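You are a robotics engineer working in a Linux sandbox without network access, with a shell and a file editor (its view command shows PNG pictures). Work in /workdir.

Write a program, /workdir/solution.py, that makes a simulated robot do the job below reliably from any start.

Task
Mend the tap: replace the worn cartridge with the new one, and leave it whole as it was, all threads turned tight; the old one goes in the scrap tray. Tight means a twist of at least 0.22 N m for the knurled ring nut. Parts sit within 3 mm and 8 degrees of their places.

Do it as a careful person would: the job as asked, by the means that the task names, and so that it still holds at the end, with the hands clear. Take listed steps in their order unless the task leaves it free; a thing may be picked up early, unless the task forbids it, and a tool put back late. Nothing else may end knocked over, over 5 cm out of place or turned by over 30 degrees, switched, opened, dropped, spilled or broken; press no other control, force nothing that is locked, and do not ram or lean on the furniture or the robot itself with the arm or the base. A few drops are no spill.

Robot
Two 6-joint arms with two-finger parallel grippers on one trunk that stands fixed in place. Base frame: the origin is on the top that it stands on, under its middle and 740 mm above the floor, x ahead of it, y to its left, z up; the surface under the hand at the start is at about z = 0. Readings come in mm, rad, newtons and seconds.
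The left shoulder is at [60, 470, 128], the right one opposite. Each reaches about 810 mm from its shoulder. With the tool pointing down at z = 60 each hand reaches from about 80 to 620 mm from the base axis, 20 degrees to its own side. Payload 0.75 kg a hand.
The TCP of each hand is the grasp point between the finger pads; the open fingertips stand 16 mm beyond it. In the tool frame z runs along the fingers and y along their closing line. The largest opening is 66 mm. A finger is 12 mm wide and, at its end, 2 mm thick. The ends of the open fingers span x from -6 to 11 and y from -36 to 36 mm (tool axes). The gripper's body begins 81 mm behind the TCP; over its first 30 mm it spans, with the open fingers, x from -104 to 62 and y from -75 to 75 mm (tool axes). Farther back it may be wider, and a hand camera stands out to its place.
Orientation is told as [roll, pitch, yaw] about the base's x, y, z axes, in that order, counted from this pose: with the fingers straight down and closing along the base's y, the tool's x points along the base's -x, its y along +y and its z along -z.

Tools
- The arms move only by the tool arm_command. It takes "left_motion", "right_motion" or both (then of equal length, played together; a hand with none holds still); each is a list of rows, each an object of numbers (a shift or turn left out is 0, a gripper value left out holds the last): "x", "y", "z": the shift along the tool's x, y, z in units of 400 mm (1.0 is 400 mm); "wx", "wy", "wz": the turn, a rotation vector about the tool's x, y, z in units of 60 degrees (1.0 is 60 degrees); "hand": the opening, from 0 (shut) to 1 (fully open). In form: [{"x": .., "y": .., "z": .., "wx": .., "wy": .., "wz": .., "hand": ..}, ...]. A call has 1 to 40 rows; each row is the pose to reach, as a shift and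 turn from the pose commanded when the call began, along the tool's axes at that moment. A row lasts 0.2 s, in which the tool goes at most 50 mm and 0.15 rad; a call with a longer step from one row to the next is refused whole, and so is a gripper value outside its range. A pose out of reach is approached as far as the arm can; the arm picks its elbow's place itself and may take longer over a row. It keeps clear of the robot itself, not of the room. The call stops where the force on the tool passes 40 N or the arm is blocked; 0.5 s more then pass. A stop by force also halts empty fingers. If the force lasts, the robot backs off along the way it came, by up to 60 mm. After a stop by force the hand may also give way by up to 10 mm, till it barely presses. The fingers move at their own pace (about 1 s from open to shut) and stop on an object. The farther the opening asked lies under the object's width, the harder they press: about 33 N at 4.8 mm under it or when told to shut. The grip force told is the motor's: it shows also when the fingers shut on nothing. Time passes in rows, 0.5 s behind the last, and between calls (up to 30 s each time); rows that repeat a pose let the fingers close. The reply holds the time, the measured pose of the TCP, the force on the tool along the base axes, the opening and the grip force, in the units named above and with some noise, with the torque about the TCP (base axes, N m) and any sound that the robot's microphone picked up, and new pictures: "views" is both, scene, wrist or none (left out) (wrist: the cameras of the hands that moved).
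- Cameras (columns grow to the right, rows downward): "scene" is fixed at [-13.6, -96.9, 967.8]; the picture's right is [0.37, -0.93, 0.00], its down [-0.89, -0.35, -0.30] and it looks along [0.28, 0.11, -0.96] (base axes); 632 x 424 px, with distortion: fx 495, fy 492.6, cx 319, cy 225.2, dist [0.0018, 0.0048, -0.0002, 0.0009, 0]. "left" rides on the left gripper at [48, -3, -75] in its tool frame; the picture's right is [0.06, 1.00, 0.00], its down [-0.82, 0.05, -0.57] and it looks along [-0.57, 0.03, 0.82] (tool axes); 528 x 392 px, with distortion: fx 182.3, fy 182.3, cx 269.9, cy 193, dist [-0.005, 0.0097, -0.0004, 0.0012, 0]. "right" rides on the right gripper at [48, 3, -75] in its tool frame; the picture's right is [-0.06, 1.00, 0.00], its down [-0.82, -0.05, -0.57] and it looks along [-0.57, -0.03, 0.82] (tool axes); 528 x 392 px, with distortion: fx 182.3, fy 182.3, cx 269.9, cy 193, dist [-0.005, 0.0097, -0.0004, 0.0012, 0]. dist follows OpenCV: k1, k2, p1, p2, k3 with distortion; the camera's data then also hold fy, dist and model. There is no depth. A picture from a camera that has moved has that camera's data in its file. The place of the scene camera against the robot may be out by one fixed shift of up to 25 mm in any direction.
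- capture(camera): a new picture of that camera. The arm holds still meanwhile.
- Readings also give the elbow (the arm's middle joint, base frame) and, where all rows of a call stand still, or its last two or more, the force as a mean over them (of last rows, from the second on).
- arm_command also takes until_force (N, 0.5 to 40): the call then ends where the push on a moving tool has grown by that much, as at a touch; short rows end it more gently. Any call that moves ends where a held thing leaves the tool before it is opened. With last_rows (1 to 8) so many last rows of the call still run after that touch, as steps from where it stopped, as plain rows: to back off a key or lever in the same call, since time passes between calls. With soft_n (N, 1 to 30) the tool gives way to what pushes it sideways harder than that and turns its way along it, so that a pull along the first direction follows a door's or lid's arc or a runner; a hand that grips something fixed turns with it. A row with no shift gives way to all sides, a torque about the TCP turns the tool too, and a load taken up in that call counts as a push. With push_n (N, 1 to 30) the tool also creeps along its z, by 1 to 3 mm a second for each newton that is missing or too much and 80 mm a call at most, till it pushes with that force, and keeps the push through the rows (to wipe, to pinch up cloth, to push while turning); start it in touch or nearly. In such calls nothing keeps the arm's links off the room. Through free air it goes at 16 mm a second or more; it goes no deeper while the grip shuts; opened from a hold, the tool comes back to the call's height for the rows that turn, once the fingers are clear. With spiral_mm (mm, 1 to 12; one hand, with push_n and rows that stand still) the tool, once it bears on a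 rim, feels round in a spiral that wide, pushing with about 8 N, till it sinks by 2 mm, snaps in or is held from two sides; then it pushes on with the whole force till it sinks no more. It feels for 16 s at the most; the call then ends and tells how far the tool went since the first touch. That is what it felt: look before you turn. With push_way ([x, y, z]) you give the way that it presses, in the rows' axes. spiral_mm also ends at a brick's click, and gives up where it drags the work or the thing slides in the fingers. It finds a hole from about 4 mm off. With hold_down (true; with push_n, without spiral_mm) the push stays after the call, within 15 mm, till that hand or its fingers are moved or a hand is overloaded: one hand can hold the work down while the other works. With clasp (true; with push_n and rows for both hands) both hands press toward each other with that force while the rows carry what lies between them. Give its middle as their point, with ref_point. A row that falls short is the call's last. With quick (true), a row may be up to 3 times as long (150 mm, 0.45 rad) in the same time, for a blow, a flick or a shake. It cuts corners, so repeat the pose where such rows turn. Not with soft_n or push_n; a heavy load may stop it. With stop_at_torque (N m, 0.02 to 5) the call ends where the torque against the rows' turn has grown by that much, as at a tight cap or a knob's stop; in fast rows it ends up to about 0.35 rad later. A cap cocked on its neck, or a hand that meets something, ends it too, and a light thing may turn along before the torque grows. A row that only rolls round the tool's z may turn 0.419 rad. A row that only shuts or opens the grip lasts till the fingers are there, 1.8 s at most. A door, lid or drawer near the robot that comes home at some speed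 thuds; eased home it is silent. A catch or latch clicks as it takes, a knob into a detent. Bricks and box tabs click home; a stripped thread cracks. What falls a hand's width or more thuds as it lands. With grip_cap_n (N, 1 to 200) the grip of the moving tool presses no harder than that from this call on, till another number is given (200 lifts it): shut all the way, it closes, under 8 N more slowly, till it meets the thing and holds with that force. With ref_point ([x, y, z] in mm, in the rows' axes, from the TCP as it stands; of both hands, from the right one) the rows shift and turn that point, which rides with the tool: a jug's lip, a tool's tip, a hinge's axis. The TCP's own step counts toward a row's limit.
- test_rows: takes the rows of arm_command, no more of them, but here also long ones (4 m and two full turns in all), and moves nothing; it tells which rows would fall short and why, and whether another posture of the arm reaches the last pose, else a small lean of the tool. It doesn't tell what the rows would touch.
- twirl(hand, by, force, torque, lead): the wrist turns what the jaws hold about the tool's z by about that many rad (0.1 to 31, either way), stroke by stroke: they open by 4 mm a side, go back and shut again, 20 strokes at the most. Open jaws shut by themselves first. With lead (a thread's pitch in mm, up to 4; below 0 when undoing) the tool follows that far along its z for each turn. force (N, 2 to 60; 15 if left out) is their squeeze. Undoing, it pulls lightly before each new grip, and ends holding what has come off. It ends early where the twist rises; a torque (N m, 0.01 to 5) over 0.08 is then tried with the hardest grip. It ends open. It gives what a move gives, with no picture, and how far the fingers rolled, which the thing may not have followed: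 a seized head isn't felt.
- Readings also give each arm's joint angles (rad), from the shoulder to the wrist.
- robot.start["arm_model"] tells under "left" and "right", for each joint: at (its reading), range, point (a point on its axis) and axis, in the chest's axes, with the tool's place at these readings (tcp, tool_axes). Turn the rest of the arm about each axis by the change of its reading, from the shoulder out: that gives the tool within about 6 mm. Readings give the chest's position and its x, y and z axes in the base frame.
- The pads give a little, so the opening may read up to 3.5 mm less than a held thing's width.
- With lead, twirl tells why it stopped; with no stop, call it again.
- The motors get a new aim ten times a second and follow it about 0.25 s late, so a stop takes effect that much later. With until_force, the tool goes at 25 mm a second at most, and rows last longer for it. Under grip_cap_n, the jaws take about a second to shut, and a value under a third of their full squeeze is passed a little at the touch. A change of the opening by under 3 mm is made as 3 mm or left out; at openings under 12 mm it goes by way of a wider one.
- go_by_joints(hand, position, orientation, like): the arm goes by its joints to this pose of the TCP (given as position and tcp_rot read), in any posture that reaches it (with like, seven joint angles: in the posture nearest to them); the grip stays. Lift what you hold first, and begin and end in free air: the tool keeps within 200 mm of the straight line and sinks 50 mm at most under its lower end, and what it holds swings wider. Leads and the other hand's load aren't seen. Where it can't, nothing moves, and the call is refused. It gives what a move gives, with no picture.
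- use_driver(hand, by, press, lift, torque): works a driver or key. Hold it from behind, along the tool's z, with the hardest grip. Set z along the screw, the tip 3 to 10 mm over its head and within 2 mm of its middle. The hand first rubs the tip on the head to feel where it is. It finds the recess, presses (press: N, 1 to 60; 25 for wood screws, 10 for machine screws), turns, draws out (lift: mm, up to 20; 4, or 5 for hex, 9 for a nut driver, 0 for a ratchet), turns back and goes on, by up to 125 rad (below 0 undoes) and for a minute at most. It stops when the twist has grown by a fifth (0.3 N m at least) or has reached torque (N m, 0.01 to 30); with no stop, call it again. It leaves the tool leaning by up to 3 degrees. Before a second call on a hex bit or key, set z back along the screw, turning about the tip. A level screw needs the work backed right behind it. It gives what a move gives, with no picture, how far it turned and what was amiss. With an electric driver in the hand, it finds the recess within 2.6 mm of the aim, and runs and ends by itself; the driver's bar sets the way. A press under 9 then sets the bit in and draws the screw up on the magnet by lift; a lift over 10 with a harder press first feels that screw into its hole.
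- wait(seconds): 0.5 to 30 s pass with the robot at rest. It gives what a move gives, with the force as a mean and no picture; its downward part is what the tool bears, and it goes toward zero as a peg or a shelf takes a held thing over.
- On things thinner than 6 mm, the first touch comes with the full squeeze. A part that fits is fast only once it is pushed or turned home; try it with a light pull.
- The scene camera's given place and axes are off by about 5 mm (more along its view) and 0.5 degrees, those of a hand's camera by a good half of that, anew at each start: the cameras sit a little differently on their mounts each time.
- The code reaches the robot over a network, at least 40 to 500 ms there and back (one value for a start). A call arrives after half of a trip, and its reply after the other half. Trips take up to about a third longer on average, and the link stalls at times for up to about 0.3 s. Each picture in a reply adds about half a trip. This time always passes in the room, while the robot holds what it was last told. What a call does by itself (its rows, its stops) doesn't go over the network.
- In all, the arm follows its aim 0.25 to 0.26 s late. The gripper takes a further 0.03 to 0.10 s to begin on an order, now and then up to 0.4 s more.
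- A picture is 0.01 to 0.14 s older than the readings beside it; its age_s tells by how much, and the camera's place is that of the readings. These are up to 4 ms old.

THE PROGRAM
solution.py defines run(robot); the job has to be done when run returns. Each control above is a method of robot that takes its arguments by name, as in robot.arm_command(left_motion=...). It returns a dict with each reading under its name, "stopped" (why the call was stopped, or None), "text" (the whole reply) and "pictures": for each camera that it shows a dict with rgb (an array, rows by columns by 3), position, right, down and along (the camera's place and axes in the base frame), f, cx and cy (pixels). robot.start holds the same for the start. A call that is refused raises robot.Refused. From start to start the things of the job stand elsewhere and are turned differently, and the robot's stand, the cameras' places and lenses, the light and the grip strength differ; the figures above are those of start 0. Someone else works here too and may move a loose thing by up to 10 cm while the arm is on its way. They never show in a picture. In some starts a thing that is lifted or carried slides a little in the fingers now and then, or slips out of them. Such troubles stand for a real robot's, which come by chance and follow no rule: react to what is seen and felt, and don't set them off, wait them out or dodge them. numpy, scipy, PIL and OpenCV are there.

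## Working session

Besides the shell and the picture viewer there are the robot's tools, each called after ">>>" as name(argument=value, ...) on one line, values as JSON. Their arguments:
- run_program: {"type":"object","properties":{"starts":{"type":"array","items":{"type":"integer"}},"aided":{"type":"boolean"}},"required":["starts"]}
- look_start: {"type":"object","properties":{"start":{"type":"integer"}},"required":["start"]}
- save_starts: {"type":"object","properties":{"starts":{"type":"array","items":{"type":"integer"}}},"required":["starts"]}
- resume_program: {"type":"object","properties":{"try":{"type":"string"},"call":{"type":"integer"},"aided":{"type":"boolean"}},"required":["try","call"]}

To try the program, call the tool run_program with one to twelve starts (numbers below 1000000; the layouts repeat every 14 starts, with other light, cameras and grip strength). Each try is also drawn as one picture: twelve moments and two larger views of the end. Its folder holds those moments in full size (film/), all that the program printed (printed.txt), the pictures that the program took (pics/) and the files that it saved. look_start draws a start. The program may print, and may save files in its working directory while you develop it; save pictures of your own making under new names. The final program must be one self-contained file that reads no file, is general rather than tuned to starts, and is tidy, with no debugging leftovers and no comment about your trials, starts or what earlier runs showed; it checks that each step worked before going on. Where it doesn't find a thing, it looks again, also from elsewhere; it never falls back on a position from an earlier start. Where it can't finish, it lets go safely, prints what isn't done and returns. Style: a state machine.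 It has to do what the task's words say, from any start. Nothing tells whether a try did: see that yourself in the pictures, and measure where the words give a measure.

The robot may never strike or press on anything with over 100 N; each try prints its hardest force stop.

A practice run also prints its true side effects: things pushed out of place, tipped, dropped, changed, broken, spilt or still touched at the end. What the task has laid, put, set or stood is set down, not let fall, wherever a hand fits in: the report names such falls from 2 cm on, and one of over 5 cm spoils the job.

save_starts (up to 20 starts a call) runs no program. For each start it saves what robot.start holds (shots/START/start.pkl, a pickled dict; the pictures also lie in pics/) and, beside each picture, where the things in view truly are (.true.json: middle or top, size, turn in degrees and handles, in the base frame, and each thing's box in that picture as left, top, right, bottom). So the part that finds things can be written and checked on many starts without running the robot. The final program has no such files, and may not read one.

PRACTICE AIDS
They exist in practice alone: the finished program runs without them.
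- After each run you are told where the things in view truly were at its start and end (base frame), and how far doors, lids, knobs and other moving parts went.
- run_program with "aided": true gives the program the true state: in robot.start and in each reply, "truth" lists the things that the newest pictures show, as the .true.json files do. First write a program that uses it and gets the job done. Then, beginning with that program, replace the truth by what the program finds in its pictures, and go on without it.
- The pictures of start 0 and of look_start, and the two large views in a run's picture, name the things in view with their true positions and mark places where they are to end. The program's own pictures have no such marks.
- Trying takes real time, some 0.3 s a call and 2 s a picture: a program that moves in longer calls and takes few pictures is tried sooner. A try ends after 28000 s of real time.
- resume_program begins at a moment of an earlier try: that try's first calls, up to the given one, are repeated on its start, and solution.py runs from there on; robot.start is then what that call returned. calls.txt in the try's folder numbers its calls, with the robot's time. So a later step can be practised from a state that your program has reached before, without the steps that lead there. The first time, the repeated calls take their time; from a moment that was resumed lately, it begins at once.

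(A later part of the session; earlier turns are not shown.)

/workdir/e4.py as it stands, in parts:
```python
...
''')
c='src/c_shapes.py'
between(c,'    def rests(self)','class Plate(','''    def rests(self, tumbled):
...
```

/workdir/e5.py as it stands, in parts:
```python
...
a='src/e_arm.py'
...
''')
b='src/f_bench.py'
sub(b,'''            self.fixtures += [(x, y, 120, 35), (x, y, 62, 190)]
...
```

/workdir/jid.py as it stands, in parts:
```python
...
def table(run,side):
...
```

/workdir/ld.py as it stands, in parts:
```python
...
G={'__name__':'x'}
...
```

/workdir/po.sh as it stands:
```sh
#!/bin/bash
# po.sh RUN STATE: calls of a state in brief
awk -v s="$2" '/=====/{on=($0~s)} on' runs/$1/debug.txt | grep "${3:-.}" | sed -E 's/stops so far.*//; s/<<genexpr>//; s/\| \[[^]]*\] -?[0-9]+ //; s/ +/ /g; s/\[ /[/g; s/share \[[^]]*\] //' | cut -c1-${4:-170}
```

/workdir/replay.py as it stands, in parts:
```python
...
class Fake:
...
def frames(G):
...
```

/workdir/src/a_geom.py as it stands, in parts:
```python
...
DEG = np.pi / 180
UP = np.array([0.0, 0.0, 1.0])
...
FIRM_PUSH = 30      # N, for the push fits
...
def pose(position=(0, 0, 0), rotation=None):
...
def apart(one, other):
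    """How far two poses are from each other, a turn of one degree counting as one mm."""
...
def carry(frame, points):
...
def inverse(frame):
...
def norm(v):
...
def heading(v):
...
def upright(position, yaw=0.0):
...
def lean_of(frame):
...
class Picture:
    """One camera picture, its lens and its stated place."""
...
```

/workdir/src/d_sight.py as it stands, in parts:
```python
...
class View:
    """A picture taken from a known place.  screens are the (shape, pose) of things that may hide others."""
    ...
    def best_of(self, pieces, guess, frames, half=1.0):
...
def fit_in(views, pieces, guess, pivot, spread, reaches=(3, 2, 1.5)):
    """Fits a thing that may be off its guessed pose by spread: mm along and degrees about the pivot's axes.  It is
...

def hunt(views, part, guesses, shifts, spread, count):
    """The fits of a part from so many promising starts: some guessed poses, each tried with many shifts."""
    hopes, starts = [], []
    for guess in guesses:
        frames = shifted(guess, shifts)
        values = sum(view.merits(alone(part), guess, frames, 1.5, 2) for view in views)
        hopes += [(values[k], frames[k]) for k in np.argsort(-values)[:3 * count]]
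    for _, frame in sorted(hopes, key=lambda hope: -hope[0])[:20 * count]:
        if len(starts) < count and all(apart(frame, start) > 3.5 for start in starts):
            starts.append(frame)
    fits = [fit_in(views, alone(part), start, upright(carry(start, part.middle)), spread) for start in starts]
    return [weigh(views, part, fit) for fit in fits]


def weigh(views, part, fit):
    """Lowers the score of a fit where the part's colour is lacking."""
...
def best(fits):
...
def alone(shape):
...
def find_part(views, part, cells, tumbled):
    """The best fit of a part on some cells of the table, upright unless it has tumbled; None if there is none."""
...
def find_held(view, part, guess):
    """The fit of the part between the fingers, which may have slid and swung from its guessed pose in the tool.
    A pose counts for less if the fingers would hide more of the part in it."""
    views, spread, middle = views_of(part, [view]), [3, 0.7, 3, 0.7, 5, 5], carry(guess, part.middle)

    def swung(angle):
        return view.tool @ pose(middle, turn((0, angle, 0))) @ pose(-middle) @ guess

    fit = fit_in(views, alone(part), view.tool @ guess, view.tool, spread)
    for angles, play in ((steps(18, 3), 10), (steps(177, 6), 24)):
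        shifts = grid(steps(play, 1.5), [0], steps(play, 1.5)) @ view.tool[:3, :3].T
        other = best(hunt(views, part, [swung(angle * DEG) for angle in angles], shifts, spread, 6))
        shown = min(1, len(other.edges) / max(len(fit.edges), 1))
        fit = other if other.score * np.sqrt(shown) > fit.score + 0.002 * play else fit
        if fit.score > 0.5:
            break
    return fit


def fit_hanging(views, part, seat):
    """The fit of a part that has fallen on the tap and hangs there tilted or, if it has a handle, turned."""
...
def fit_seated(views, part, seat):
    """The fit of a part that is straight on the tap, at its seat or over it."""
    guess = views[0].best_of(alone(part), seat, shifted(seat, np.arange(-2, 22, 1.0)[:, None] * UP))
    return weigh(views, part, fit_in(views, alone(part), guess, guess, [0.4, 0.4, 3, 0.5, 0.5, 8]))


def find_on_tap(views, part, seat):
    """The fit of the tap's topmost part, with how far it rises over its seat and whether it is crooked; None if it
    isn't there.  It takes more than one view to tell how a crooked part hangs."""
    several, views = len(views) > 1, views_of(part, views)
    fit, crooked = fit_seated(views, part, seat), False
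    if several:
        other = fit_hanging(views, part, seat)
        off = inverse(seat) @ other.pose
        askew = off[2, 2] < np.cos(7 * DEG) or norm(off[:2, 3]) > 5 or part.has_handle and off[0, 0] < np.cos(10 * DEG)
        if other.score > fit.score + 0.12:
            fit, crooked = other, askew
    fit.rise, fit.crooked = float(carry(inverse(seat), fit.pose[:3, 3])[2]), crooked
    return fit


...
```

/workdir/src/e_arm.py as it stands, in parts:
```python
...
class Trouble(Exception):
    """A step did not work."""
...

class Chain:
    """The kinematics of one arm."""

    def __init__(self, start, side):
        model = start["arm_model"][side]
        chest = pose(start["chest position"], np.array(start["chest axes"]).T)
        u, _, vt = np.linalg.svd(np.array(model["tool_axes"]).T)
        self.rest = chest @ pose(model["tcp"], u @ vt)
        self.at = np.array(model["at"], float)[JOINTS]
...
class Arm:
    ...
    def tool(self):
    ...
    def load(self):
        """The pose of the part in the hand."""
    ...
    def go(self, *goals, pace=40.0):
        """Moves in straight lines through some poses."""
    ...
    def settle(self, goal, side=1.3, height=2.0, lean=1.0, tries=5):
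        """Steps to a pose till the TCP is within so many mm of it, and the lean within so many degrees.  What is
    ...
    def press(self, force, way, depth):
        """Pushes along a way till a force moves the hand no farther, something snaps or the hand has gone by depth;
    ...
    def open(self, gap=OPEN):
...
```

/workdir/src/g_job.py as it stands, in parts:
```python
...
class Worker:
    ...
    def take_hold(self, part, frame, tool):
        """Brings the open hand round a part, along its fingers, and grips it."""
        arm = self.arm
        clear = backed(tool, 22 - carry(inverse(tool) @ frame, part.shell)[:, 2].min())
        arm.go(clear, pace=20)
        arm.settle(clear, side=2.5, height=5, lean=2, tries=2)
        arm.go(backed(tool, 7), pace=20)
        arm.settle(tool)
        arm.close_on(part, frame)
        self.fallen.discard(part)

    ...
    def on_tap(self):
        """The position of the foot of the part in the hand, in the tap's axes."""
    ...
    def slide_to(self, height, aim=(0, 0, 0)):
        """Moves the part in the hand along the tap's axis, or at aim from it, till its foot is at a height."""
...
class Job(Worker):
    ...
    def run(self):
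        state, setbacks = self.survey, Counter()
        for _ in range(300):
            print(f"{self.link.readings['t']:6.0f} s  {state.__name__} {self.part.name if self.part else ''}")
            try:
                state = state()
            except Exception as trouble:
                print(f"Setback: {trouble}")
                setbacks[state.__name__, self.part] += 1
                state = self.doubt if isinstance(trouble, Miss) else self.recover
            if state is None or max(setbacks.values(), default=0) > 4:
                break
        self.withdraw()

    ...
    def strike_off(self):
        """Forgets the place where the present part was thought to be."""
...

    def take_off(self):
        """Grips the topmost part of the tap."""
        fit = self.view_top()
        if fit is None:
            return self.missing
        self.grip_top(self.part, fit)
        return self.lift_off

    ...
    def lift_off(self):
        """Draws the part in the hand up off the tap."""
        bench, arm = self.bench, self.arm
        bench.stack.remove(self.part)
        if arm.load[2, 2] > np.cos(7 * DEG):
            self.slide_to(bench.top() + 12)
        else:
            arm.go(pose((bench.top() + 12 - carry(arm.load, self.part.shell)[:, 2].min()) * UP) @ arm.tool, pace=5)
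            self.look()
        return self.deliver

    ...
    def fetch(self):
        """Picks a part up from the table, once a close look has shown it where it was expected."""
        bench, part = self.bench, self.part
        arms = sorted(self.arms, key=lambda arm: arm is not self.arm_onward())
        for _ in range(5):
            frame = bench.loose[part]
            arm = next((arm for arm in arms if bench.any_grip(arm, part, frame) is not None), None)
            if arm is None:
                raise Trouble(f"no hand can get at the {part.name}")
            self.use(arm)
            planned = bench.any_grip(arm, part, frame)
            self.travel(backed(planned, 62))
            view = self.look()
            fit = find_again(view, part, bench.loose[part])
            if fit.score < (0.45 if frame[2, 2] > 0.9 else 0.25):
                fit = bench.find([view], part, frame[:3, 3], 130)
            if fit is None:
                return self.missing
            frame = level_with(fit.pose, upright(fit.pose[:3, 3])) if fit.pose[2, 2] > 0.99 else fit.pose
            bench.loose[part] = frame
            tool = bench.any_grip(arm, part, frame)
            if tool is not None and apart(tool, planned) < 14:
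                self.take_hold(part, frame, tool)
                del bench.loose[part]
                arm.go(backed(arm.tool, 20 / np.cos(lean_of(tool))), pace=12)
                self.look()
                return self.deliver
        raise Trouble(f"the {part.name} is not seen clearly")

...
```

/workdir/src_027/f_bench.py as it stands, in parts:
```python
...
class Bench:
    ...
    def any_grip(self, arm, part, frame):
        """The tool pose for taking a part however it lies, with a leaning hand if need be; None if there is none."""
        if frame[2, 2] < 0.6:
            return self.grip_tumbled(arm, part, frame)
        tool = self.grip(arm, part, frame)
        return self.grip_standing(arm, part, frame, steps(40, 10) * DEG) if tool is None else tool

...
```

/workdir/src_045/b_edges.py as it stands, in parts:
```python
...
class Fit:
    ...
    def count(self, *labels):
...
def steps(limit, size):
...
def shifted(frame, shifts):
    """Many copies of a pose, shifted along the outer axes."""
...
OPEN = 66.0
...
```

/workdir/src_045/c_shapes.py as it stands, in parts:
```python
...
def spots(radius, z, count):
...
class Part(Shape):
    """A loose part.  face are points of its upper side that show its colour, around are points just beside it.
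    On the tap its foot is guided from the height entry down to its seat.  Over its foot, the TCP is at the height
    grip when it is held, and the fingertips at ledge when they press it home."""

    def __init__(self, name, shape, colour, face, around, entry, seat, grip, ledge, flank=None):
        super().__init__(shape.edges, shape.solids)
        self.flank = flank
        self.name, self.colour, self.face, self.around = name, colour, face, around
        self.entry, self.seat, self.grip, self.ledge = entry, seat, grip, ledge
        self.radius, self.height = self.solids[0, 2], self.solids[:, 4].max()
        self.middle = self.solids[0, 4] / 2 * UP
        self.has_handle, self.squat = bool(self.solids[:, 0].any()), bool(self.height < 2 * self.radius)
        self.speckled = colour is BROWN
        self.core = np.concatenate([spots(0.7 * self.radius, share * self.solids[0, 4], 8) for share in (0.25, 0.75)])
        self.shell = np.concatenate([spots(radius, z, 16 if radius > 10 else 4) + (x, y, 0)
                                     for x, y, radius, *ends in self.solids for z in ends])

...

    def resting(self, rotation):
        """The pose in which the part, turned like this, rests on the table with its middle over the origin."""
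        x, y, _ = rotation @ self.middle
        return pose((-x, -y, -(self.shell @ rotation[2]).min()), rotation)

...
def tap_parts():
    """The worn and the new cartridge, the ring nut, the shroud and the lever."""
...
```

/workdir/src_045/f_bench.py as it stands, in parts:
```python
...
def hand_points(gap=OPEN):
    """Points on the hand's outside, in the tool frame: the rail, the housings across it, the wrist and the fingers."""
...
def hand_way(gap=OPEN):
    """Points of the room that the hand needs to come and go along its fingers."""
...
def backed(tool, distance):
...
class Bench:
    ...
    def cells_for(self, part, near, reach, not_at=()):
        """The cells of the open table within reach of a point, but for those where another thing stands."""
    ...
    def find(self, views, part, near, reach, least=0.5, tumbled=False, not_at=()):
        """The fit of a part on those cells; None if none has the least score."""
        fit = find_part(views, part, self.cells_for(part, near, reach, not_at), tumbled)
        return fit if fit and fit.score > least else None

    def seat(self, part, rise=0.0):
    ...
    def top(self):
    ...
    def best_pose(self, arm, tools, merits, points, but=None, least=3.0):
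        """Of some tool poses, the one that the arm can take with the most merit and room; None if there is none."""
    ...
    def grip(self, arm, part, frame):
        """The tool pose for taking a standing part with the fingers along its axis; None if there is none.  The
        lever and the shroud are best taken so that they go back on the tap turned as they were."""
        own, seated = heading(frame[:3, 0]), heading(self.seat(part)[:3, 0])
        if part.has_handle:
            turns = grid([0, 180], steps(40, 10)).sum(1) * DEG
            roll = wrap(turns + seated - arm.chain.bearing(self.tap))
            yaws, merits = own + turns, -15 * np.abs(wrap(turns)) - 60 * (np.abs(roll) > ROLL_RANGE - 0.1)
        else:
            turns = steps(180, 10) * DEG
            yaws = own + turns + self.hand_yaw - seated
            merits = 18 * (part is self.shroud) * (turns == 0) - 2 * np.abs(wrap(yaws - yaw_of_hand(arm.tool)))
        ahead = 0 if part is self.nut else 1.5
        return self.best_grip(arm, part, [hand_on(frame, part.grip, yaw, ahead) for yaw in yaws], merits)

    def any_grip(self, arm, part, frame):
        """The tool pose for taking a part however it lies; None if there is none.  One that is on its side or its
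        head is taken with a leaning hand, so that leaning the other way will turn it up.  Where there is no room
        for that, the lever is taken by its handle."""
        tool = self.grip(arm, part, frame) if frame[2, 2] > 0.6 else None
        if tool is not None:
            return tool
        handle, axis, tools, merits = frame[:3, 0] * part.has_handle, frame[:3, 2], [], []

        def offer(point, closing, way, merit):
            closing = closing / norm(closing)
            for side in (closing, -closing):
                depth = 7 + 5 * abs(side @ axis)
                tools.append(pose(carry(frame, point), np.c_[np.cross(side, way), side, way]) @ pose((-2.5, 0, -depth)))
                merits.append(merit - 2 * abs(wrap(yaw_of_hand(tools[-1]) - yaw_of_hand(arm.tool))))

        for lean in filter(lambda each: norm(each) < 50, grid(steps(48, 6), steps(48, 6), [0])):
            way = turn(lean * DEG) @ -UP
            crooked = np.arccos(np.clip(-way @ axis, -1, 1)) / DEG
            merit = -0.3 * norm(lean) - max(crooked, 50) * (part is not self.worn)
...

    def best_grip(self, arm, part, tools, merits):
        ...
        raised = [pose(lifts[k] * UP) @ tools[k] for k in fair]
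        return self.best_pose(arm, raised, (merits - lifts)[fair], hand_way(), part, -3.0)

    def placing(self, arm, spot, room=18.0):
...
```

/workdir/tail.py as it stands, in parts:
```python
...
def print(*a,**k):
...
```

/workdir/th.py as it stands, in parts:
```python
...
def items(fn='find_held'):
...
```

```bash
cd /workdir && python3 - <<'E'
import pickle,glob
for d in sorted(glob.glob('runs/047_*')):
    log=pickle.load(open(d+'/log.pkl','rb'))[0];out={}
    for n,k,rep in log:
        if isinstance(rep,dict):
            for t in rep.get('truth') or []:
                if 'centre' in t and any(w in t['name'] for w in('shroud','lever')):
                    o=out.setdefault(t['name'],[])
                    if not o or abs(o[-1]-t['yaw'])>(12 if 'shroud' in t['name'] else 3): o.append(t['yaw'])
                    out[t['name']+'_last']=t['yaw']
    print(d[5:],out)
E
```

```text
047_start107 {'chrome shroud': [-90.0, -75.0, -89.0], 'chrome shroud_last': -90.0, 'tap lever': [-90.0, -104.0, -115.0, -95.0], 'tap lever_last': -97.0}
047_start121 {'chrome shroud': [-90.0, -75.0, -89.0], 'chrome shroud_last': -91.0, 'tap lever': [-90.0, -102.0, -91.0], 'tap lever_last': -91.0}
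047_start123 {'chrome shroud': [-90.0, -75.0, -89.0], 'chrome shroud_last': -88.0, 'tap lever': [-90.0, -77.0, -90.0], 'tap lever_last': -88.0}
047_start126 {'chrome shroud': [-90.0], 'chrome shroud_last': -92.0, 'tap lever': [-90.0], 'tap lever_last': -90.0}
047_start128 {'chrome shroud': [-90.0], 'chrome shroud_last': -89.0, 'tap lever': [-90.0], 'tap lever_last': -91.0}
047_start133 {'chrome shroud': [-90.0], 'chrome shroud_last': -94.0, 'tap lever': [-90.0, -75.0, -91.0], 'tap lever_last': -90.0}
047_start134 {'chrome shroud': [-90.0], 'chrome shroud_last': -93.0, 'tap lever': [-90.0, 57.0, -62.0, -85.0, -91.0], 'tap lever_last': -90.0}
047_start135 {'chrome shroud': [-90.0, -75.0], 'chrome shroud_last': -86.0, 'tap lever': [-90.0, -101.0, -105.0, -91.0], 'tap lever_last': -91.0}
047_start138 {'chrome shroud': [-90.0], 'chrome shroud_last': -84.0, 'tap lever': [-90.0], 'tap lever_last': -90.0}
047_start139 {'chrome shroud': [-90.0], 'chrome shroud_last': -90.0, 'tap lever': [-90.0, -76.0, -89.0, -93.0], 'tap lever_last': -93.0}
047_start140 {'chrome shroud': [-90.0], 'chrome shroud_last': -92.0, 'tap lever': [-90.0], 'tap lever_last': -90.0}
047_start141 {'chrome shroud': [-90.0], 'chrome shroud_last': -90.0, 'tap lever': [-90.0], 'tap lever_last': -90.0}
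```

```bash
cd /workdir && grep -n "lever" runs/047_start107/debug.txt | grep "find_\|=====" | sed -E "s/share \[[^]]*\]//; s/ +/ /g; s/\['lever'\]//" | cut -c1-170; python3 - <<'E'
import pickle
log=pickle.load(open('/workdir/runs/047_start107/log.pkl','rb'))[0]
print([(i,t['yaw']) for i,(n,k,rep) in enumerate(log) if isinstance(rep,dict) and rep.get('pictures') for t in rep.get('truth') or [] if t['name']=='tap lever' and (i<45 or i>375)])
E
./po.sh 047_start107 "put_on lever" "put_on" 150 | sed -E 's/F \[.*//' | tail -22; awk '/put_on lever/,0' runs/047_start107/debug.txt | grep -o "^[0-9]* .*| \[[^]]*\] -\?[0-9]*" | awk '{print $1,$NF}' | tr '\n' ';'
```

```text
37: find_on_tap  [217.2 51.9 124.3] axis [ 0. -0. 100.] 1v yaw -89.3 163 rise -0.31 score 0.76 ('TRUE', [215.0, 18.0, 137.0], 0)
39: find_on_tap  [217.2 51.9 124.4] axis [ 0. -0. 100.] 1v yaw -89.3 163 rise -0.08 score 0.75 ('TRUE', [215.0, 18.0, 137.0], 0)
41:===== 63 s take_off lever
45: find_on_tap  [217.2 51.8 124.1] axis [ 0. -0. 100.] 1v yaw -89.3 163 rise -0.52 score 0.78 ('TRUE', [215.0, 18.0, 137.0], 0)
47: find_on_tap  [217.3 51.8 124.1] axis [ -0. -0. 100.] 1v yaw -89.3 163 rise -0.21 score 0.78 ('TRUE', [215.0, 18.0, 137.0], 0)
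52:===== 71 s lift_off lever
56:===== 76 s deliver lever
57:===== 76 s park lever
61: find_held  [ 2.1 0.1 17.3] axis [ 1. 1. -100.] 1v yaw 178.1 131 rise 0 score 0.68 ('TRUE', [138.0, 153.0, 49.0], 2)
68:===== 94 s choose lever
546:===== 874 s fetch lever
549: find_again  [144.1 200.6 -0.9] axis [ 0. -1. 100.] 1v yaw -104.4 162 rise 0 score 0.54 ('TRUE', [130.0, 169.0, 13.0], 0)
556: find_held  [ 2.5 0.2 15.9] axis [ 0. 0. -100.] 1v yaw -176.5 128 rise 0 score 0.54 ('TRUE', [130.0, 168.0, 33.0], 0)
557:===== 886 s deliver lever
558:===== 886 s put_on lever
562: find_held  [ 2.5 0.1 16.4] axis [ 0. 0. -100.] 1v yaw -175.9 128 rise 0 score 0.54 ('TRUE', [213.0, 19.0, 168.0], 0)
565: find_held  [ 2.4 0.1 16.5] axis [ 0. 0. -100.] 1v yaw -175.8 128 rise 0 score 0.5 ('TRUE', [214.0, 19.0, 169.0], 0)
581:===== 914 s choose lever
582:===== 914 s check_seat lever
586: find_on_tap  [217. 51.7 123.8] axis [ 0. -0. 100.] 1v yaw -89.7 163 rise -1.46 score 0.55 ('TRUE', [211.0, 19.0, 137.0], 0)
588: find_on_tap  [217. 51.7 123.7] axis [ 0. -0. 100.] 1v yaw -89.7 163 rise -0.55 score 0.54 ('TRUE', [211.0, 19.0, 137.0], 0)
590:===== 916 s choose lever
[(0, -90.0), (3, -90.0), (4, -90.0), (5, -90.0), (7, -90.0), (9, -90.0), (12, -90.0), (14, -90.0), (17, -90.0), (19, -90.0), (22, -90.0), (24, -90.0), (34, -105.0), (42, -105.0), (377, -114.0), (383, -114.0), (386, -95.0), (387, -95.0), (403, -97.0)]
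===== 886 s put_on lever
384 891.0 go<travel<put_on l 18 [-116.4 114.7 -119.5] -19 part@tap [-3.5 -1.2 147.3] [0.3 0.3] 
385 892.6 go<travel<put_on l 4 [-1.6 1.2 -17.6] 0 part@tap [-0.7 0.7 154.7] [0.3 0.5] 
386 893.7 look<look<put_on l 1 [0. 0. 0.] 0 part@tap [-0.6 0.8 155.4] [0.3 0.5] 
387 895.1 look<look<lower_on<put_on l 1 [0. 0. 0.] 0 part@tap [-0.6 1.2 155.2] [0.5 0.3] 
388 896.7 step<lower_on<put_on l 2 [-0.2 -4.5 12.9] 0 part@tap [-0.5 -0.3 151.3] [0.3 0.5] 
389 897.8 step<lower_on<put_on l 1 [-0.1 0.5 7.3] 0 part@tap [-0.9 -0.5 147.9] [0.3 0.5] 
390 898.9 step<lower_on<put_on l 1 [-0.1 0.7 4.8] 0 part@tap [0.2 -0.1 143.8] [0.2 0.5] 
391 900.0 step<lower_on<put_on l 1 [0.3 0.3 4.2] 0 part@tap [-0.2 -0.3 139.6] [0.3 0.5] 
392 901.1 step<lower_on<put_on l 1 [0.1 0.3 4.3] 0 part@tap [0.4 0.1 135.4] [0.2 0.5] 
393 902.1 step<lower_on<put_on l 1 [-0.4 -0.1 7.7] 0 part@tap [-0.3 0.1 128.3] [0.2 0.5] 
394 903.2 step<lower_on<put_on l 1 [0.6 -0.3 6.2] 0 part@tap [-0. 0.5 124.1] [0. 0.5] 
395 904.8 press<put_on l 4 [1.8 -0.7 7.8] 0 part@tap [0.1 0.6 124. ] [0. 0.5] 
396 906.5 press<put_on l 4 [1.7 -0.7 7.9] 0 part@tap [-0. 0.3 122.4] [0.3 0.5] 
397 908.2 press<put_on l 4 [1.7 -0.6 9.5] 0 part@tap [-0.6 0.1 117.6] [0.5 0.7] 
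398 909.9 press<put_on l 4 [-5.2 2.1 -21.8] 0 part@tap [-0.5 0. 117.7] [0.3 0.6] 
399 911.1 open<let_go<put_on l 1 [0. 0. 0.] 0 tcp@tap [4. -5.6 134.1] [-0.3 -0.7] 
400 912.6 go<let_go<put_on l 3 [-0.4 2.1 -52. ] 0 tcp@tap [4.1 0. 171.5] [-0.3 -0.3] 
401 913.6 open<let_go<put_on l 1 [0. 0. 0.] 0 tcp@tap [3.9 0.2 172.9] [-0.1 -0.1] 
384 -86;385 -85;386 -85;387 -85;388 -86;389 -85;390 -86;391 -86;392 -86;393 -86;394 -85;395 -85;396 -85;397 -84;398 -84;399 -86;400 -86;401 -86;402 -91;403 -91;404 -91;405 -91;406 -90;
```

```bash
cd /workdir && cat > harv3.py <<'E'
"harv3.py RUN..: replays runs, keeps the lever's fits with the true yaw -> data/y_RUN.pkl"
import sys,os,pickle,io,contextlib
from replay import *
for run in sys.argv[1:]:
    d='/workdir/runs/'+run;code=open(d+'/solution.py').read();G={'__name__':'x'}
    os.chdir('/tmp');exec(compile(code,'sol','exec'),G);r=Fake(d);out=[]
    def wrap(name):
        old=G[name]
        def f(view,part,guess,*a,**k):
            res=old(view,part,guess,*a,**k);job=G['_JOB'][0]
            if isinstance(view,list):
                if len(view)>1: return res
                view=view[0]
            if part.name!='lever': return res
            key=lambda s: getattr(s,'name',None) or next(k for k,v in G.items() if v is s)
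            pic=job.link.readings['pictures'][view.arm.side]
            out.append(dict(fn=name,call=G['_N'][0],run=run,pic=pic,place=view.place,tool=view.tool,gap=view.gap,screens=[(key(s),f) for s,f in view.screens],
                part=part.name,guess=guess,pose=res.pose,score=res.score,truth=G['_TRUTH'].get('tap lever'),tap=job.bench.tap))
            return res
        G[name]=f
    for n in('find_again','find_held','find_on_tap'): wrap(n)
    G['open']=lambda *a,**k: open(*a,**k) if 'snaps' in a[0] else io.BytesIO()
    with contextlib.redirect_stdout(io.StringIO()):
        try: G['run'](r)
        except End: pass
    pickle.dump(out,open(f'/workdir/data/y_{run}.pkl','wb'));print(run,len(out),r.i,len(r.log),flush=True)
E
export OMP_NUM_THREADS=1; (python3 harv3.py 047_start107 047_start121 047_start123 047_start126 047_start128 047_start133 > /tmp/h1.txt 2>&1 &) ; timeout 570 python3 harv3.py 047_start134 047_start135 047_start138 047_start139 047_start140 047_start141; cat /tmp/h1.txt
```

```text
047_start134 16 410 411
047_start135 15 551 552
047_start138 11 309 310
047_start139 11 392 393
047_start140 11 391 392
047_start141 11 319 320
047_start107 11 406 407
047_start121 15 389 390
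047_start123 11 300 301
047_start126 11 308 309
047_start128 11 346 347
047_start133 11 344 345
```

```bash
cd /workdir && sed -n 110,184p src/a_geom.py | grep -n "def \|\"\"\"" ; sed -n 1,140p src/b_edges.py
```

```text
6:def tones_of(rgb):
7:    """Greenness, warmth and brightness of each pixel on a log scale, counted from those of the green table."""
15:def likeness(tones, colour):
16:    """How well tones match a colour given as the lowest and highest tones that it has: 0 to 1."""
34:    """One camera picture, its lens and its stated place."""
36:    def __init__(self, data):
47:    def trace(self, image):
48:        """Makes an image the one in which edges are sought.  grain tells which way its edges run."""
54:    def project(self, points):
55:        """Pixels of points given in the camera's frame."""
65:    def holds(self, pixels, margin=2):
70:def sample(image, pixels):
71:    """Bilinear values of an image at an array of pixels."""


# ---------------------------------------------------------------- fitting edges

ANY = (0.0, 0.0, 0.0)
BRIGHTER = (0.3, 0.5, 0.2)
GREENER = (-1.0, 2.0, -1.0)


class Edges:
    """Points on the edges of a shape, each with its direction and the colour change that is expected
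    on crossing it from left to right in the picture's sense (ANY if that is not known)."""

    def __init__(self, points, tangents, change=ANY, label=0):
        self.points = np.asarray(points, float).reshape(-1, 3)
        self.tangents = np.array(np.broadcast_to(tangents, self.points.shape), float)
        self.change = np.array(np.broadcast_to(change, self.points.shape), float)
        self.label = np.array(np.broadcast_to(label, len(self.points)))

    def __add__(self, other):
        return Edges(*(np.concatenate([getattr(self, key), getattr(other, key)])
                       for key in ("points", "tangents", "change", "label")))

    def __getitem__(self, keep):
        return Edges(self.points[keep], self.tangents[keep], self.change[keep], self.label[keep])

    def __len__(self):
        return len(self.points)

    def seen(self, picture, frame):
        """Pixels and unit normals of the points, for the shape at frame in the camera's axes."""
        pixels = picture.project(carry(frame, self.points))
        ahead = picture.project(carry(frame, self.points + 0.1 * self.tangents)) - pixels
        ahead /= np.linalg.norm(ahead, axis=1)[:, None] + 1e-9
        return pixels, np.c_[ahead[:, 1], -ahead[:, 0]]


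def line(a, b, count, change=ANY, label=0, span=(0.06, 0.94)):
    a, b = np.asarray(a, float), np.asarray(b, float)
    return Edges(a + np.linspace(*span, count)[:, None] * (b - a), (b - a) / norm(b - a), change, label)


def ring(radius, z, count=48, change=ANY, label=0):
    a = np.linspace(0, 2 * np.pi, count, endpoint=False)
    return Edges(np.c_[radius * np.cos(a), radius * np.sin(a), np.full(count, z)],
                 np.c_[np.sin(a), -np.cos(a), np.zeros(count)], change, label)


def hidden(points, eye, solids):
    """Which points are hidden from the eye, or nearly, by upright cylinders (x, y, radius, bottom, top)."""
    out = np.zeros(len(points), bool)
    way = eye - points
    rise = np.where(np.abs(way[:, 2]) < 1e-6, 1e-6, way[:, 2])
    length = np.linalg.norm(way, axis=1)
    for x, y, radius, bottom, top in solids:
        flat = points[:, :2] - (x, y)
        a, b = (bottom + 0.8 - points[:, 2]) / rise, (top - 0.8 - points[:, 2]) / rise
        first, last = np.maximum(np.minimum(a, b), 0), np.minimum(np.maximum(a, b), 1)
        t = np.clip(-(flat * way[:, :2]).sum(1) / ((way[:, :2] ** 2).sum(1) + 1e-9), first, last)
        margin = np.clip(0.06 * t * length - 1.5, -0.8, 2.5)
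        out |= (last > first) & (np.linalg.norm(flat + t[:, None] * way[:, :2], axis=1) < radius + margin)
    return out


def contrast(picture, pixels, normals, change, half=0.6):
    """How strongly the picture changes across the edge points, in the way that is expected."""
    step = sample(picture.smooth, pixels + half * normals) - sample(picture.smooth, pixels - half * normals)
    strength = np.where(change.any(-1), (step * change).sum(-1), np.sqrt((step ** 2).mean(-1)))
    return strength if picture.heed is None else strength * sample(picture.heed, pixels)


def find_edges(picture, pixels, normals, change, reach):
    """The offset along each normal to the best edge within reach, and that edge's strength."""
    offsets = np.arange(-reach - 1, reach + 1.01, 0.25)
    profile = contrast(picture, pixels[:, None] + normals[:, None] * offsets[:, None], normals[:, None],
                       change[:, None])
    peak = np.zeros_like(profile, bool)
    peak[:, 1:-1] = (profile[:, 1:-1] >= profile[:, :-2]) & (profile[:, 1:-1] >= profile[:, 2:])
    merit = np.where(peak & (np.abs(offsets) <= reach), profile, 0) * np.exp(-0.7 * (offsets / reach) ** 2)
    best = merit.argmax(1)
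    strength = np.where(merit.max(1) > 0, profile[np.arange(len(best)), best], 0)
    weight = np.maximum(profile - 0.7 * strength[:, None], 0) * (np.abs(offsets - offsets[best][:, None]) <= 1)
    return (weight * offsets).sum(1) / (weight.sum(1) + 1e-9), strength


class Fit:
    """A shape laid over a picture.  frame_of(x) is its pose in the camera's axes for some parameters x, and
    edges_of(pose) are its edges in view.  good tells which of their points lie on an edge of the picture."""

    def __init__(self, picture, frame_of, edges_of):
        self.picture, self.frame_of, self.edges_of = picture, frame_of, edges_of

    def match(self, x, reach, faint=3.0):
        """Pairs each point with the picture's best edge within reach."""
        self.edges = self.edges_of(self.frame_of(x))
        pixels, self.normals = self.edges.seen(self.picture, self.frame_of(x))
        offset, strength = find_edges(self.picture, pixels, self.normals, self.edges.change, reach)
        self.targets, self.trust = pixels + self.normals * offset[:, None], np.clip(strength / faint - 1, 0, 1)

    def misses(self, x):
        return ((self.picture.project(carry(self.frame_of(x), self.edges.points)) - self.targets) * self.normals).sum(1)

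    def conclude(self, x):
        self.frame, self.good = self.frame_of(x), (self.trust > 0.3) & (np.abs(self.misses(x)) < 0.9)
        del self.frame_of, self.edges_of

    def share(self, *labels):
        chosen = np.isin(self.edges.label, labels) if labels else np.ones(len(self.good), bool)
        return float(self.good[chosen].mean()) if chosen.sum() >= 8 else 0.0

    def count(self, *labels):
        return int((self.good & np.isin(self.edges.label, labels)).sum())

    def support(self):
        """How well the picture bears the fit out, 0 to 1.  Only edges that run the right way count, points that
        fall together count as one, and edges that are all parallel count for little."""
        grain = sample(self.picture.grain, self.targets).reshape(-1, 2, 2)
        across = np.einsum("ni,nij,nj->n", self.normals, grain, self.normals) / (np.einsum("nii->n", grain) + 1e-6)
        _, cell, counts = np.unique(self.targets // 2.5, axis=0, return_inverse=True, return_counts=True)
        weights = self.good * np.clip((across - 0.7) / 0.2, 0, 1) / counts[cell.ravel()]
        least, most = np.linalg.eigvalsh(self.normals.T * weights @ self.normals)
        return float(weights.sum() / max(len(counts), 40) * min(1, 4 * least / (most + 1e-6)))


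def fit_edges(fits, spread, reaches, x=None):
    """Finds the parameters at which the edges of some fits lie on their pictures' edges.  spread tells how far
    from zero each parameter is expected to be."""
    spread = np.asarray(spread, float)
    x = np.zeros(len(spread)) if x is None else np.array(x, float)

    def misses(y):
        return np.concatenate([fit.misses(y) for fit in fits])

    for reach in reaches:
        for fit in fits:
            fit.match(x, reach)
        trust = np.concatenate([fit.trust for fit in fits])
        for width in (reach, reach / 2, reach / 3):
            miss = misses(x)
            slope = np.array([misses(x + 1e-3 * step) - miss for step in np.diag(spread)]).T / 1e-3
```

```bash
cd /workdir && diff -rq src src_045; ls data/y_* | wc -l; python3 - <<'E'
s=open('src/c_shapes.py').read()
if 'def turned' not in s:
    old='''    def resting(self, rotation):'''
    new='''    def turned(self, frame):
        """A pose and, if the part has a handle that shows it, those turned a little from it about the part's axis."""
        return np.array([frame @ upright((0, 0, 0), yaw * DEG) for yaw in steps(30 * self.has_handle, 1.5)])

    def resting(self, rotation):'''
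    assert old in s;s=s.replace(old,new);open('src/c_shapes.py','w').write(s)
E
grep -n "def steps" -A4 src/a_geom.py; grep -n "def shifted" -A6 src/*.py; sed -n 140,185p src/b_edges.py
```

```text
Files src/a_geom.py and src_045/a_geom.py differ
Files src/d_sight.py and src_045/d_sight.py differ
Files src/e_arm.py and src_045/e_arm.py differ
Files src/g_job.py and src_045/g_job.py differ
12
src/b_edges.py:169:def shifted(frame, shifts):
src/b_edges.py-170-    """Many copies of a pose, shifted along the outer axes."""
src/b_edges.py-171-    frames = np.repeat(frame[None], len(shifts), 0)
src/b_edges.py-172-    frames[:, :3, 3] += shifts
src/b_edges.py-173-    return frames
src/b_edges.py-174-
src/b_edges.py-175-
            slope = np.array([misses(x + 1e-3 * step) - miss for step in np.diag(spread)]).T / 1e-3
            weight = trust / (1 + (miss / width) ** 2) ** 2 / 0.7 ** 2
            curvature = slope.T * weight @ slope + np.eye(len(x))
            x -= spread * np.linalg.solve(curvature, slope.T @ (weight * miss) + x / spread)
    for fit in fits:
        fit.conclude(x)


def merits(picture, edges, frames, half=1.5, enough=25.0):
    """How well the edges match the picture at each of many poses."""
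    frames = np.asarray(frames)
    axes = frames[:, :3, :3].transpose(0, 2, 1)
    points = edges.points @ axes + frames[:, None, :3, 3]
    pixels = picture.project(points)
    ahead = picture.project(points + 0.1 * edges.tangents @ axes) - pixels
    ahead /= np.linalg.norm(ahead, axis=-1, keepdims=True) + 1e-9
    normals = np.stack([ahead[..., 1], -ahead[..., 0]], -1)
    values = contrast(picture, pixels, normals, edges.change[None], half)
    return (np.tanh(values / enough) * picture.holds(pixels)).mean(1)


def grid(*axes):
    return np.stack(np.meshgrid(*axes, indexing="ij"), -1).reshape(-1, len(axes))


def steps(limit, size):
    return np.arange(-round(limit / size), round(limit / size) + 1) * size


def shifted(frame, shifts):
    """Many copies of a pose, shifted along the outer axes."""
    frames = np.repeat(frame[None], len(shifts), 0)
    frames[:, :3, 3] += shifts
    return frames


# ---------------------------------------------------------------- the fingers

OPEN = 66.0
# Corners of a finger's outline in the tool frame; y counts outwards from the gripping face.
FINGER = np.array([[22.9, 13.6, -39.7], [8.9, 0.0, 15.1], [-1.4, 0.0, 15.2], [-13.3, 0.0, -56.3]])


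def finger_corners(gap, side):
    return (FINGER + [0, gap / 2, 0]) * [1, side, 1]
```

```bash
cd /workdir && python3 - <<'E'
s=open('src/c_shapes.py').read()
a=s.index('    def turned(self');b=s.index('    def resting(self')
s=s[:a]+s[b:];open('src/c_shapes.py','w').write(s)
s=open('src/d_sight.py').read()
old='''def hunt(views, part, guesses, shifts, spread, count):'''
new='''def fit_part(views, part, guess, pivot, spread):
    """The same for a part.  A round hub fits at any yaw, so a handle is then sought to either side as well."""
    fit = fit_in(views, alone(part), guess, pivot, spread)
    if not part.has_handle:
        return fit
    turns = [fit.pose @ upright((0, 0, 0), yaw) for yaw in steps(45 * DEG, DEG)]
    guess = views[0].best_of(alone(part), fit.pose, turns)
    return best([fit, fit_in(views, alone(part), guess, pivot, spread)]) if apart(guess, fit.pose) > 1.5 else fit


def hunt(views, part, guesses, shifts, spread, count):'''
assert old in s;s=s.replace(old,new)
for old,new in (('fits = [fit_in(views, alone(part), start, upright','fits = [fit_part(views, part, start, upright'),
 ('fit = fit_in(views, alone(part), view.tool @ guess, view.tool, spread)','fit = fit_part(views, part, view.tool @ guess, view.tool, spread)'),
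 ('weigh(views, part, fit_in(views, alone(part), guess, guess, [0.4','weigh(views, part, fit_part(views, part, guess, guess, [0.4')):
    assert old in s,old;s=s.replace(old,new)
open('src/d_sight.py','w').write(s)
E
cat > ty.py <<'E'
"ty.py: the lever's yaw error after fits from turned guesses"
from ld import *
from multiprocessing import Pool
parts={p.name:p for p in tap_parts()};L=parts['lever']
IT=[e for f in sorted(glob.glob('data/y_*.pkl')) for e in pickle.load(open(f,'rb')) if e['truth'] and e['truth']['tilt']<6]
IT=[e for k,e in enumerate(IT) if not(k and e['call']==IT[k-1]['call'] and e['fn']==IT[k-1]['fn'])]
def one(k):
    e=IT[k];v=View(Picture(e['pic']),e['place'],e['tool'],e['gap']);v.screens=[(parts.get(n) or G[n],fr) for n,fr in e['screens']];out=[];sc=[]
    for d in (0,6,-11,20,-35):
        g=e['guess']@upright((0,0,0),d*DEG)
        f=G[e['fn']]([v] if e['fn']=='find_on_tap' else v,L,g)
        out.append(wrap(heading(f.pose[:3,0])-e['truth']['yaw']*DEG)/DEG);sc.append(f.score)
    return e['fn'],np.array(out),f"{e['run'][9:]} {e['call']:4d} {e['fn']:11s} was {wrap(heading(e['pose'][:3,0])-e['truth']['yaw']*DEG)/DEG:5.1f} {e['score']:.2f} now {np.array(out)} {np.round(sc,2).tolist()}"
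with Pool(2) as P: r=P.map(one,range(len(IT)))
for fn in('find_again','find_held','find_on_tap'):
    x=np.abs([o for f,o,s in r if f==fn]);print(fn,len(x),'mean',x.mean(0),'over 3:',(x>3).sum(0))
for f,o,s in r:
    if np.abs(o).max()>3 or '107' in s[:3]: print(s)
E
OMP_NUM_THREADS=1 timeout 570 python3 ty.py
```

```text
find_again 13 mean [0.9 0.9 0.9 0.9 0.9] over 3: [0 0 0 0 0]
find_held 49 mean [ 0.9  0.8  1.1  0.9 14.4] over 3: [ 0  0  1  0 19]
find_on_tap 40 mean [0.9 0.9 0.9 0.9 0.9] over 3: [0 0 0 0 0]
107   22 find_on_tap was   0.7 0.76 now [0.7 0.7 0.7 0.7 0.7] [0.76, 0.75, 0.76, 0.75, 0.75]
107   24 find_on_tap was   0.7 0.78 now [0.7 0.7 0.7 0.7 0.7] [0.78, 0.78, 0.77, 0.77, 0.77]
107   34 find_held   was   0.8 0.68 now [ 0.8  0.9  0.9  0.7 -1.5] [0.68, 0.66, 0.67, 0.72, 0.6]
107  377 find_again  was   9.6 0.54 now [1.1 1.  1.  0.9 1.1] [0.64, 0.62, 0.62, 0.62, 0.64]
107  383 find_held   was   6.2 0.54 now [0.3 0.3 0.2 0.3 0.2] [0.76, 0.77, 0.8, 0.76, 0.82]
107  386 find_held   was   5.4 0.54 now [  1.3   1.1   1.2   1.1 -29.4] [0.79, 0.77, 0.79, 0.77, 0.77]
107  387 find_held   was   5.5 0.50 now [  1.3   1.4   1.4   1.2 -29.4] [0.75, 0.76, 0.77, 0.76, 0.79]
107  403 find_on_tap was   7.3 0.55 now [0.9 0.9 0.9 0.9 0.9] [0.76, 0.76, 0.77, 0.77, 0.76]
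121  351 find_held   was   1.8 0.74 now [  1.8   0.8   0.8   0.8 -34.3] [0.74, 0.67, 0.67, 0.68, 0.62]
123   38 find_held   was   0.7 0.59 now [  0.7  -0.7  -0.7  -0.6 -35.9] [0.59, 0.68, 0.68, 0.68, 0.54]
123  271 find_held   was  -0.2 0.67 now [ -0.2  -0.4  -0.3  -0.3 -34.7] [0.67, 0.73, 0.74, 0.74, 0.74]
123  274 find_held   was   0.1 0.68 now [  0.1   0.3   0.3   0.3 -35.5] [0.68, 0.64, 0.69, 0.68, 0.86]
123  276 find_held   was  -0.1 0.70 now [ -0.1   0.3 -12.2   0.4 -34.9] [0.7, 0.66, 0.68, 0.68, 0.84]
128  321 find_held   was   1.0 0.74 now [  1.    1.    1.    1.  -35.5] [0.74, 0.73, 0.72, 0.72, 0.68]
133  316 find_held   was   1.3 0.62 now [ -0.4  -0.4  -0.4  -0.4 -35.1] [0.74, 0.73, 0.73, 0.73, 0.71]
133  319 find_held   was   0.6 0.68 now [  0.6   0.6   0.7   0.6 -35. ] [0.68, 0.71, 0.7, 0.7, 0.67]
133  322 find_held   was   0.3 0.73 now [  0.3   0.3   0.3   0.3 -39.5] [0.73, 0.74, 0.76, 0.73, 0.71]
134   96 find_held   was   0.2 0.71 now [  0.2   0.2   0.2   0.2 -46.8] [0.71, 0.71, 0.7, 0.7, 0.55]
134  389 find_held   was   0.9 0.64 now [  0.9   0.9   1.5   1.5 -34.4] [0.64, 0.67, 0.7, 0.69, 0.67]
135  517 find_held   was   0.8 0.74 now [  0.8   0.8   0.8   0.8 -34.8] [0.74, 0.74, 0.75, 0.74, 0.72]
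135  519 find_held   was   1.7 0.78 now [  1.7   1.7   1.7   1.7 -33.9] [0.78, 0.78, 0.78, 0.77, 0.74]
139  366 find_held   was  -0.7 0.78 now [ -0.7  -0.7  -0.7  -0.7 -35. ] [0.78, 0.8, 0.79, 0.8, 0.71]
139  370 find_held   was  -0.8 0.84 now [ -0.8  -0.7  -0.6  -0.7 -36. ] [0.84, 0.81, 0.81, 0.82, 0.68]
141  299 find_held   was   1.4 0.78 now [  1.4   1.4   1.4   1.4 -36.9] [0.78, 0.78, 0.78, 0.78, 0.77]
141  301 find_held   was   1.4 0.79 now [  1.4   1.4   1.4   1.4 -37.4] [0.79, 0.8, 0.77, 0.75, 0.76]
```

```bash
cd /workdir && cat > /tmp/ed1.py <<'E'
def sub(path,*pairs):
    s=open(path).read()
    for old,new in pairs:
        assert s.count(old)==1,(path,s.count(old),old)
        s=s.replace(old,new)
    open(path,'w').write(s)
E
cp /tmp/ed1.py sub.py; python3 - <<'E'
from sub import sub
sub('src/d_sight.py',('''    fit, crooked = fit_seated(views, part, seat), False
    if several:
        other = fit_hanging(views, part, seat)
        off = inverse(seat) @ other.pose
        askew = off[2, 2] < np.cos(7 * DEG) or norm(off[:2, 3]) > 5 or part.has_handle and off[0, 0] < np.cos(10 * DEG)
        if other.score > fit.score + 0.12:
            fit, crooked = other, askew
    fit.rise, fit.crooked = float(carry(inverse(seat), fit.pose[:3, 3])[2]), crooked
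    return fit
''','''    fit = fit_seated(views, part, seat)
    if several:
        other = fit_hanging(views, part, seat)
        fit = other if other.score > fit.score + 0.12 else fit
    off = inverse(seat) @ fit.pose
    turned = part.has_handle and off[0, 0] < np.cos(10 * DEG)
    fit.rise, fit.crooked = float(off[2, 3]), turned or off[2, 2] < np.cos(7 * DEG) or norm(off[:2, 3]) > 5
    return fit
'''),('''with how far it rises over its seat and whether it is crooked; None if it
    isn't there.  It takes more than one view to tell how a crooked part hangs."""''','''with how far it rises over its seat and whether it is crooked.  It takes
    more than one view to tell how a crooked part hangs."""'''))
sub('src/f_bench.py',
('''        """The fit of a part on those cells; None if none has the least score."""
        fit = find_part(views, part, self.cells_for(part, near, reach, not_at), tumbled)
''','''        """The fit of a part on those cells; None if none has the least score.  A round one keeps its yaw."""
        fit = find_part(views, part, self.cells_for(part, near, reach, not_at), tumbled)
        if fit and part in self.loose and not part.has_handle and lean_of(fit.pose) < 5 * DEG:
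            fit.pose = fit.pose @ upright((0, 0, 0), heading((inverse(fit.pose) @ self.loose[part])[:3, 0]))
'''),
('''        own, seated = heading(frame[:3, 0]), heading(self.seat(part)[:3, 0])
''','''        if frame[2, 2] < 0.6:
            return None
        own, seated = heading(frame[:3, 0]), heading(self.seat(part)[:3, 0])
'''),
('''        tool = self.grip(arm, part, frame) if frame[2, 2] > 0.6 else None
''','''        tool = self.grip(arm, part, frame)
'''),
('''        return self.best_pose(arm, raised, (merits - lifts)[fair], hand_way(), part, -3.0)
''','''        return self.best_pose(arm, raised, (merits - lifts)[fair], hand_way(part.berth), part, -3.0)

    def taker(self, arms, part):
        """The first of some arms that can take a loose part along its axis or, failing that, anyhow."""
        frame = self.loose[part]
        return next((arm for grip in (self.grip, self.any_grip) for arm in arms if grip(arm, part, frame) is not None),
                    None)

    def opening(self, part, tool):
        """How wide the fingers are best opened to go round a loose part."""
        gaps = np.linspace(OPEN, part.berth, 5)
        return gaps[np.argmax([min(self.rooms([tool], hand_way(gap), part)[0], 7) for gap in gaps])]

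    def lifted(self, arm):
        """The tool pose to which a part that has just been gripped is lifted off the table with the most room."""
        points = np.r_[hand_points(arm.gap), carry(arm.grasp, arm.part.shell)]
        backwards = 20 * arm.tool[:3, 2] / arm.tool[2, 2]
        ways = np.r_[[backwards, 20 * UP], spots(10, 20, 8), spots(20, 20, 8)]
        rooms = sum(np.minimum(self.rooms(shifted(arm.tool, share * ways), points), 7) for share in (0.5, 1))
        return pose(ways[np.argmax(rooms - 0.1 * np.linalg.norm(ways - backwards, axis=1))]) @ arm.tool
'''))
sub('src/c_shapes.py',
('''        self.middle = self.solids[0, 4] / 2 * UP
''','''        self.middle, self.berth = self.solids[0, 4] / 2 * UP, min(2 * self.radius + 14, OPEN)
'''),
('''    grip when it is held, and the fingertips at ledge when they press it home."""''','''    grip when it is held, and the fingertips at ledge when they press it home.  Fingers open to berth go round it."""'''))
sub('src/e_arm.py',('''class Chain:''','''class Crowded(Trouble):
    """No hand can get at a part on the table."""


class Chain:'''))
sub('src/g_job.py',
('''        arm.go(clear, pace=20)
        arm.settle(clear, side=2.5, height=5, lean=2, tries=2)
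''','''        arm.go(clear, pace=20)
        if self.bench.opening(part, tool) < arm.gap - 3:
            arm.open(self.bench.opening(part, tool))
        arm.settle(clear, side=2.5, height=5, lean=2, tries=2)
'''),
('''                state = self.doubt if isinstance(trouble, Miss) else self.recover
''','''                state = {Miss: self.doubt, Crowded: self.make_room}.get(type(trouble), self.recover)
'''),
('''            frame = bench.loose[part]
            arm = next((arm for arm in arms if bench.any_grip(arm, part, frame) is not None), None)
            if arm is None:
                raise Trouble(f"no hand can get at the {part.name}")
''','''            frame, arm = bench.loose[part], bench.taker(arms, part)
            if arm is None:
                raise Crowded(f"no hand can get at the {part.name}")
'''),
('''                arm.go(backed(arm.tool, 20 / np.cos(lean_of(tool))), pace=12)
''','''                arm.go(bench.lifted(arm), pace=12)
'''),
('''    def take_off(self):''','''    def make_room(self):
        """Has the nearest neighbour of a part that can't be got at moved away or, failing that, the part sought anew."""
        bench, place = self.bench, self.bench.loose[self.part][:3, 3]
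        distances = {part: norm(frame[:3, 3] - place) for part, frame in bench.loose.items() if part is not self.part}
        for other in sorted(distances, key=distances.get):
            if distances[other] < 130 and bench.taker(self.arms, other):
                self.part = other
                self.done.discard(other)
                return self.fetch
        self.strike_off()
        return self.choose

    def take_off(self):'''))
E
cat lint.py | head -30; ./build.sh; python3 lint.py
```

```text
"undefined and unused names in the final build"
import ast,builtins,glob,re,symtable
src=''.join(open(f).read() for f in sorted(glob.glob('/workdir/src/*.py')))
top=symtable.symtable(src,'s','exec');known={s.get_name() for s in top.get_symbols() if s.is_assigned() or s.is_imported() or s.is_namespace()}|set(dir(builtins))
def walk(t):
    for s in t.get_symbols():
        if s.is_global() and s.is_referenced() and s.get_name() not in known: print('undefined',s.get_name(),'in',t.get_name())
    for c in t.get_children(): walk(c)
walk(top)
tree=ast.parse(src);defs=[n.name for n in ast.walk(tree) if isinstance(n,(ast.FunctionDef,ast.ClassDef))]+[n for n in known if n not in dir(builtins)]
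for d in set(defs):
    if not d.startswith('__') and len(re.findall(r'\b'+d+r'\b',src))<2: print('unused',d)
attrs={n.attr for n in ast.walk(tree) if isinstance(n,ast.Attribute) and isinstance(n.ctx,ast.Store)}|set(defs)
for n in ast.walk(tree):
    if isinstance(n,ast.Attribute) and isinstance(n.ctx,ast.Load) and n.attr not in attrs:
        b=n.value;b=b.id if isinstance(b,ast.Name) else b.attr if isinstance(b,ast.Attribute) else ''
        if b in('self','bench','arm','part','chain','view','fit','link'): print('attr?',b,n.attr,n.lineno)
print(len(src.split('\n')),'lines; longest',max(map(len,src.split('\n'))))
undefined self in top
undefined part in top
2284 lines; longest 121
```

```bash
cd /workdir && python3 - <<'E'
from sub import sub
sub('src/f_bench.py',
('''        """How wide the fingers are best opened to go round a loose part."""''','''        """How wide the fingers are best opened to go round a part."""'''),
('''[min(self.rooms([tool], hand_way(gap), part)[0], 7) for gap in gaps]''','''[min(self.rooms([tool], hand_way(gap), part)[0], 7) + 0.1 * gap for gap in gaps]'''))
sub('src/g_job.py',
('''        """Has the nearest neighbour of a part that can't be got at moved away or, failing that, the part sought anew."""''',
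'''        """For a part that no hand can get at, has its nearest neighbour moved away or else the part sought anew."""'''),
('''        if arm.load[2, 2] > np.cos(7 * DEG):
            self.slide_to(bench.top() + 12)
''','''        if arm.load[2, 2] > np.cos(7 * DEG):
            if self.part in (bench.worn, bench.new):
                arm.press(FIRM_PUSH, bench.tap[:3, 2], self.part.entry - 3 - self.on_tap()[2])
            self.slide_to(bench.top() + 12)
'''))
E
./build.sh; python3 lint.py; awk 'length>120{print FILENAME": "FNR}' src/*.py
```

```text
undefined self in top
undefined part in top
2286 lines; longest 120
```

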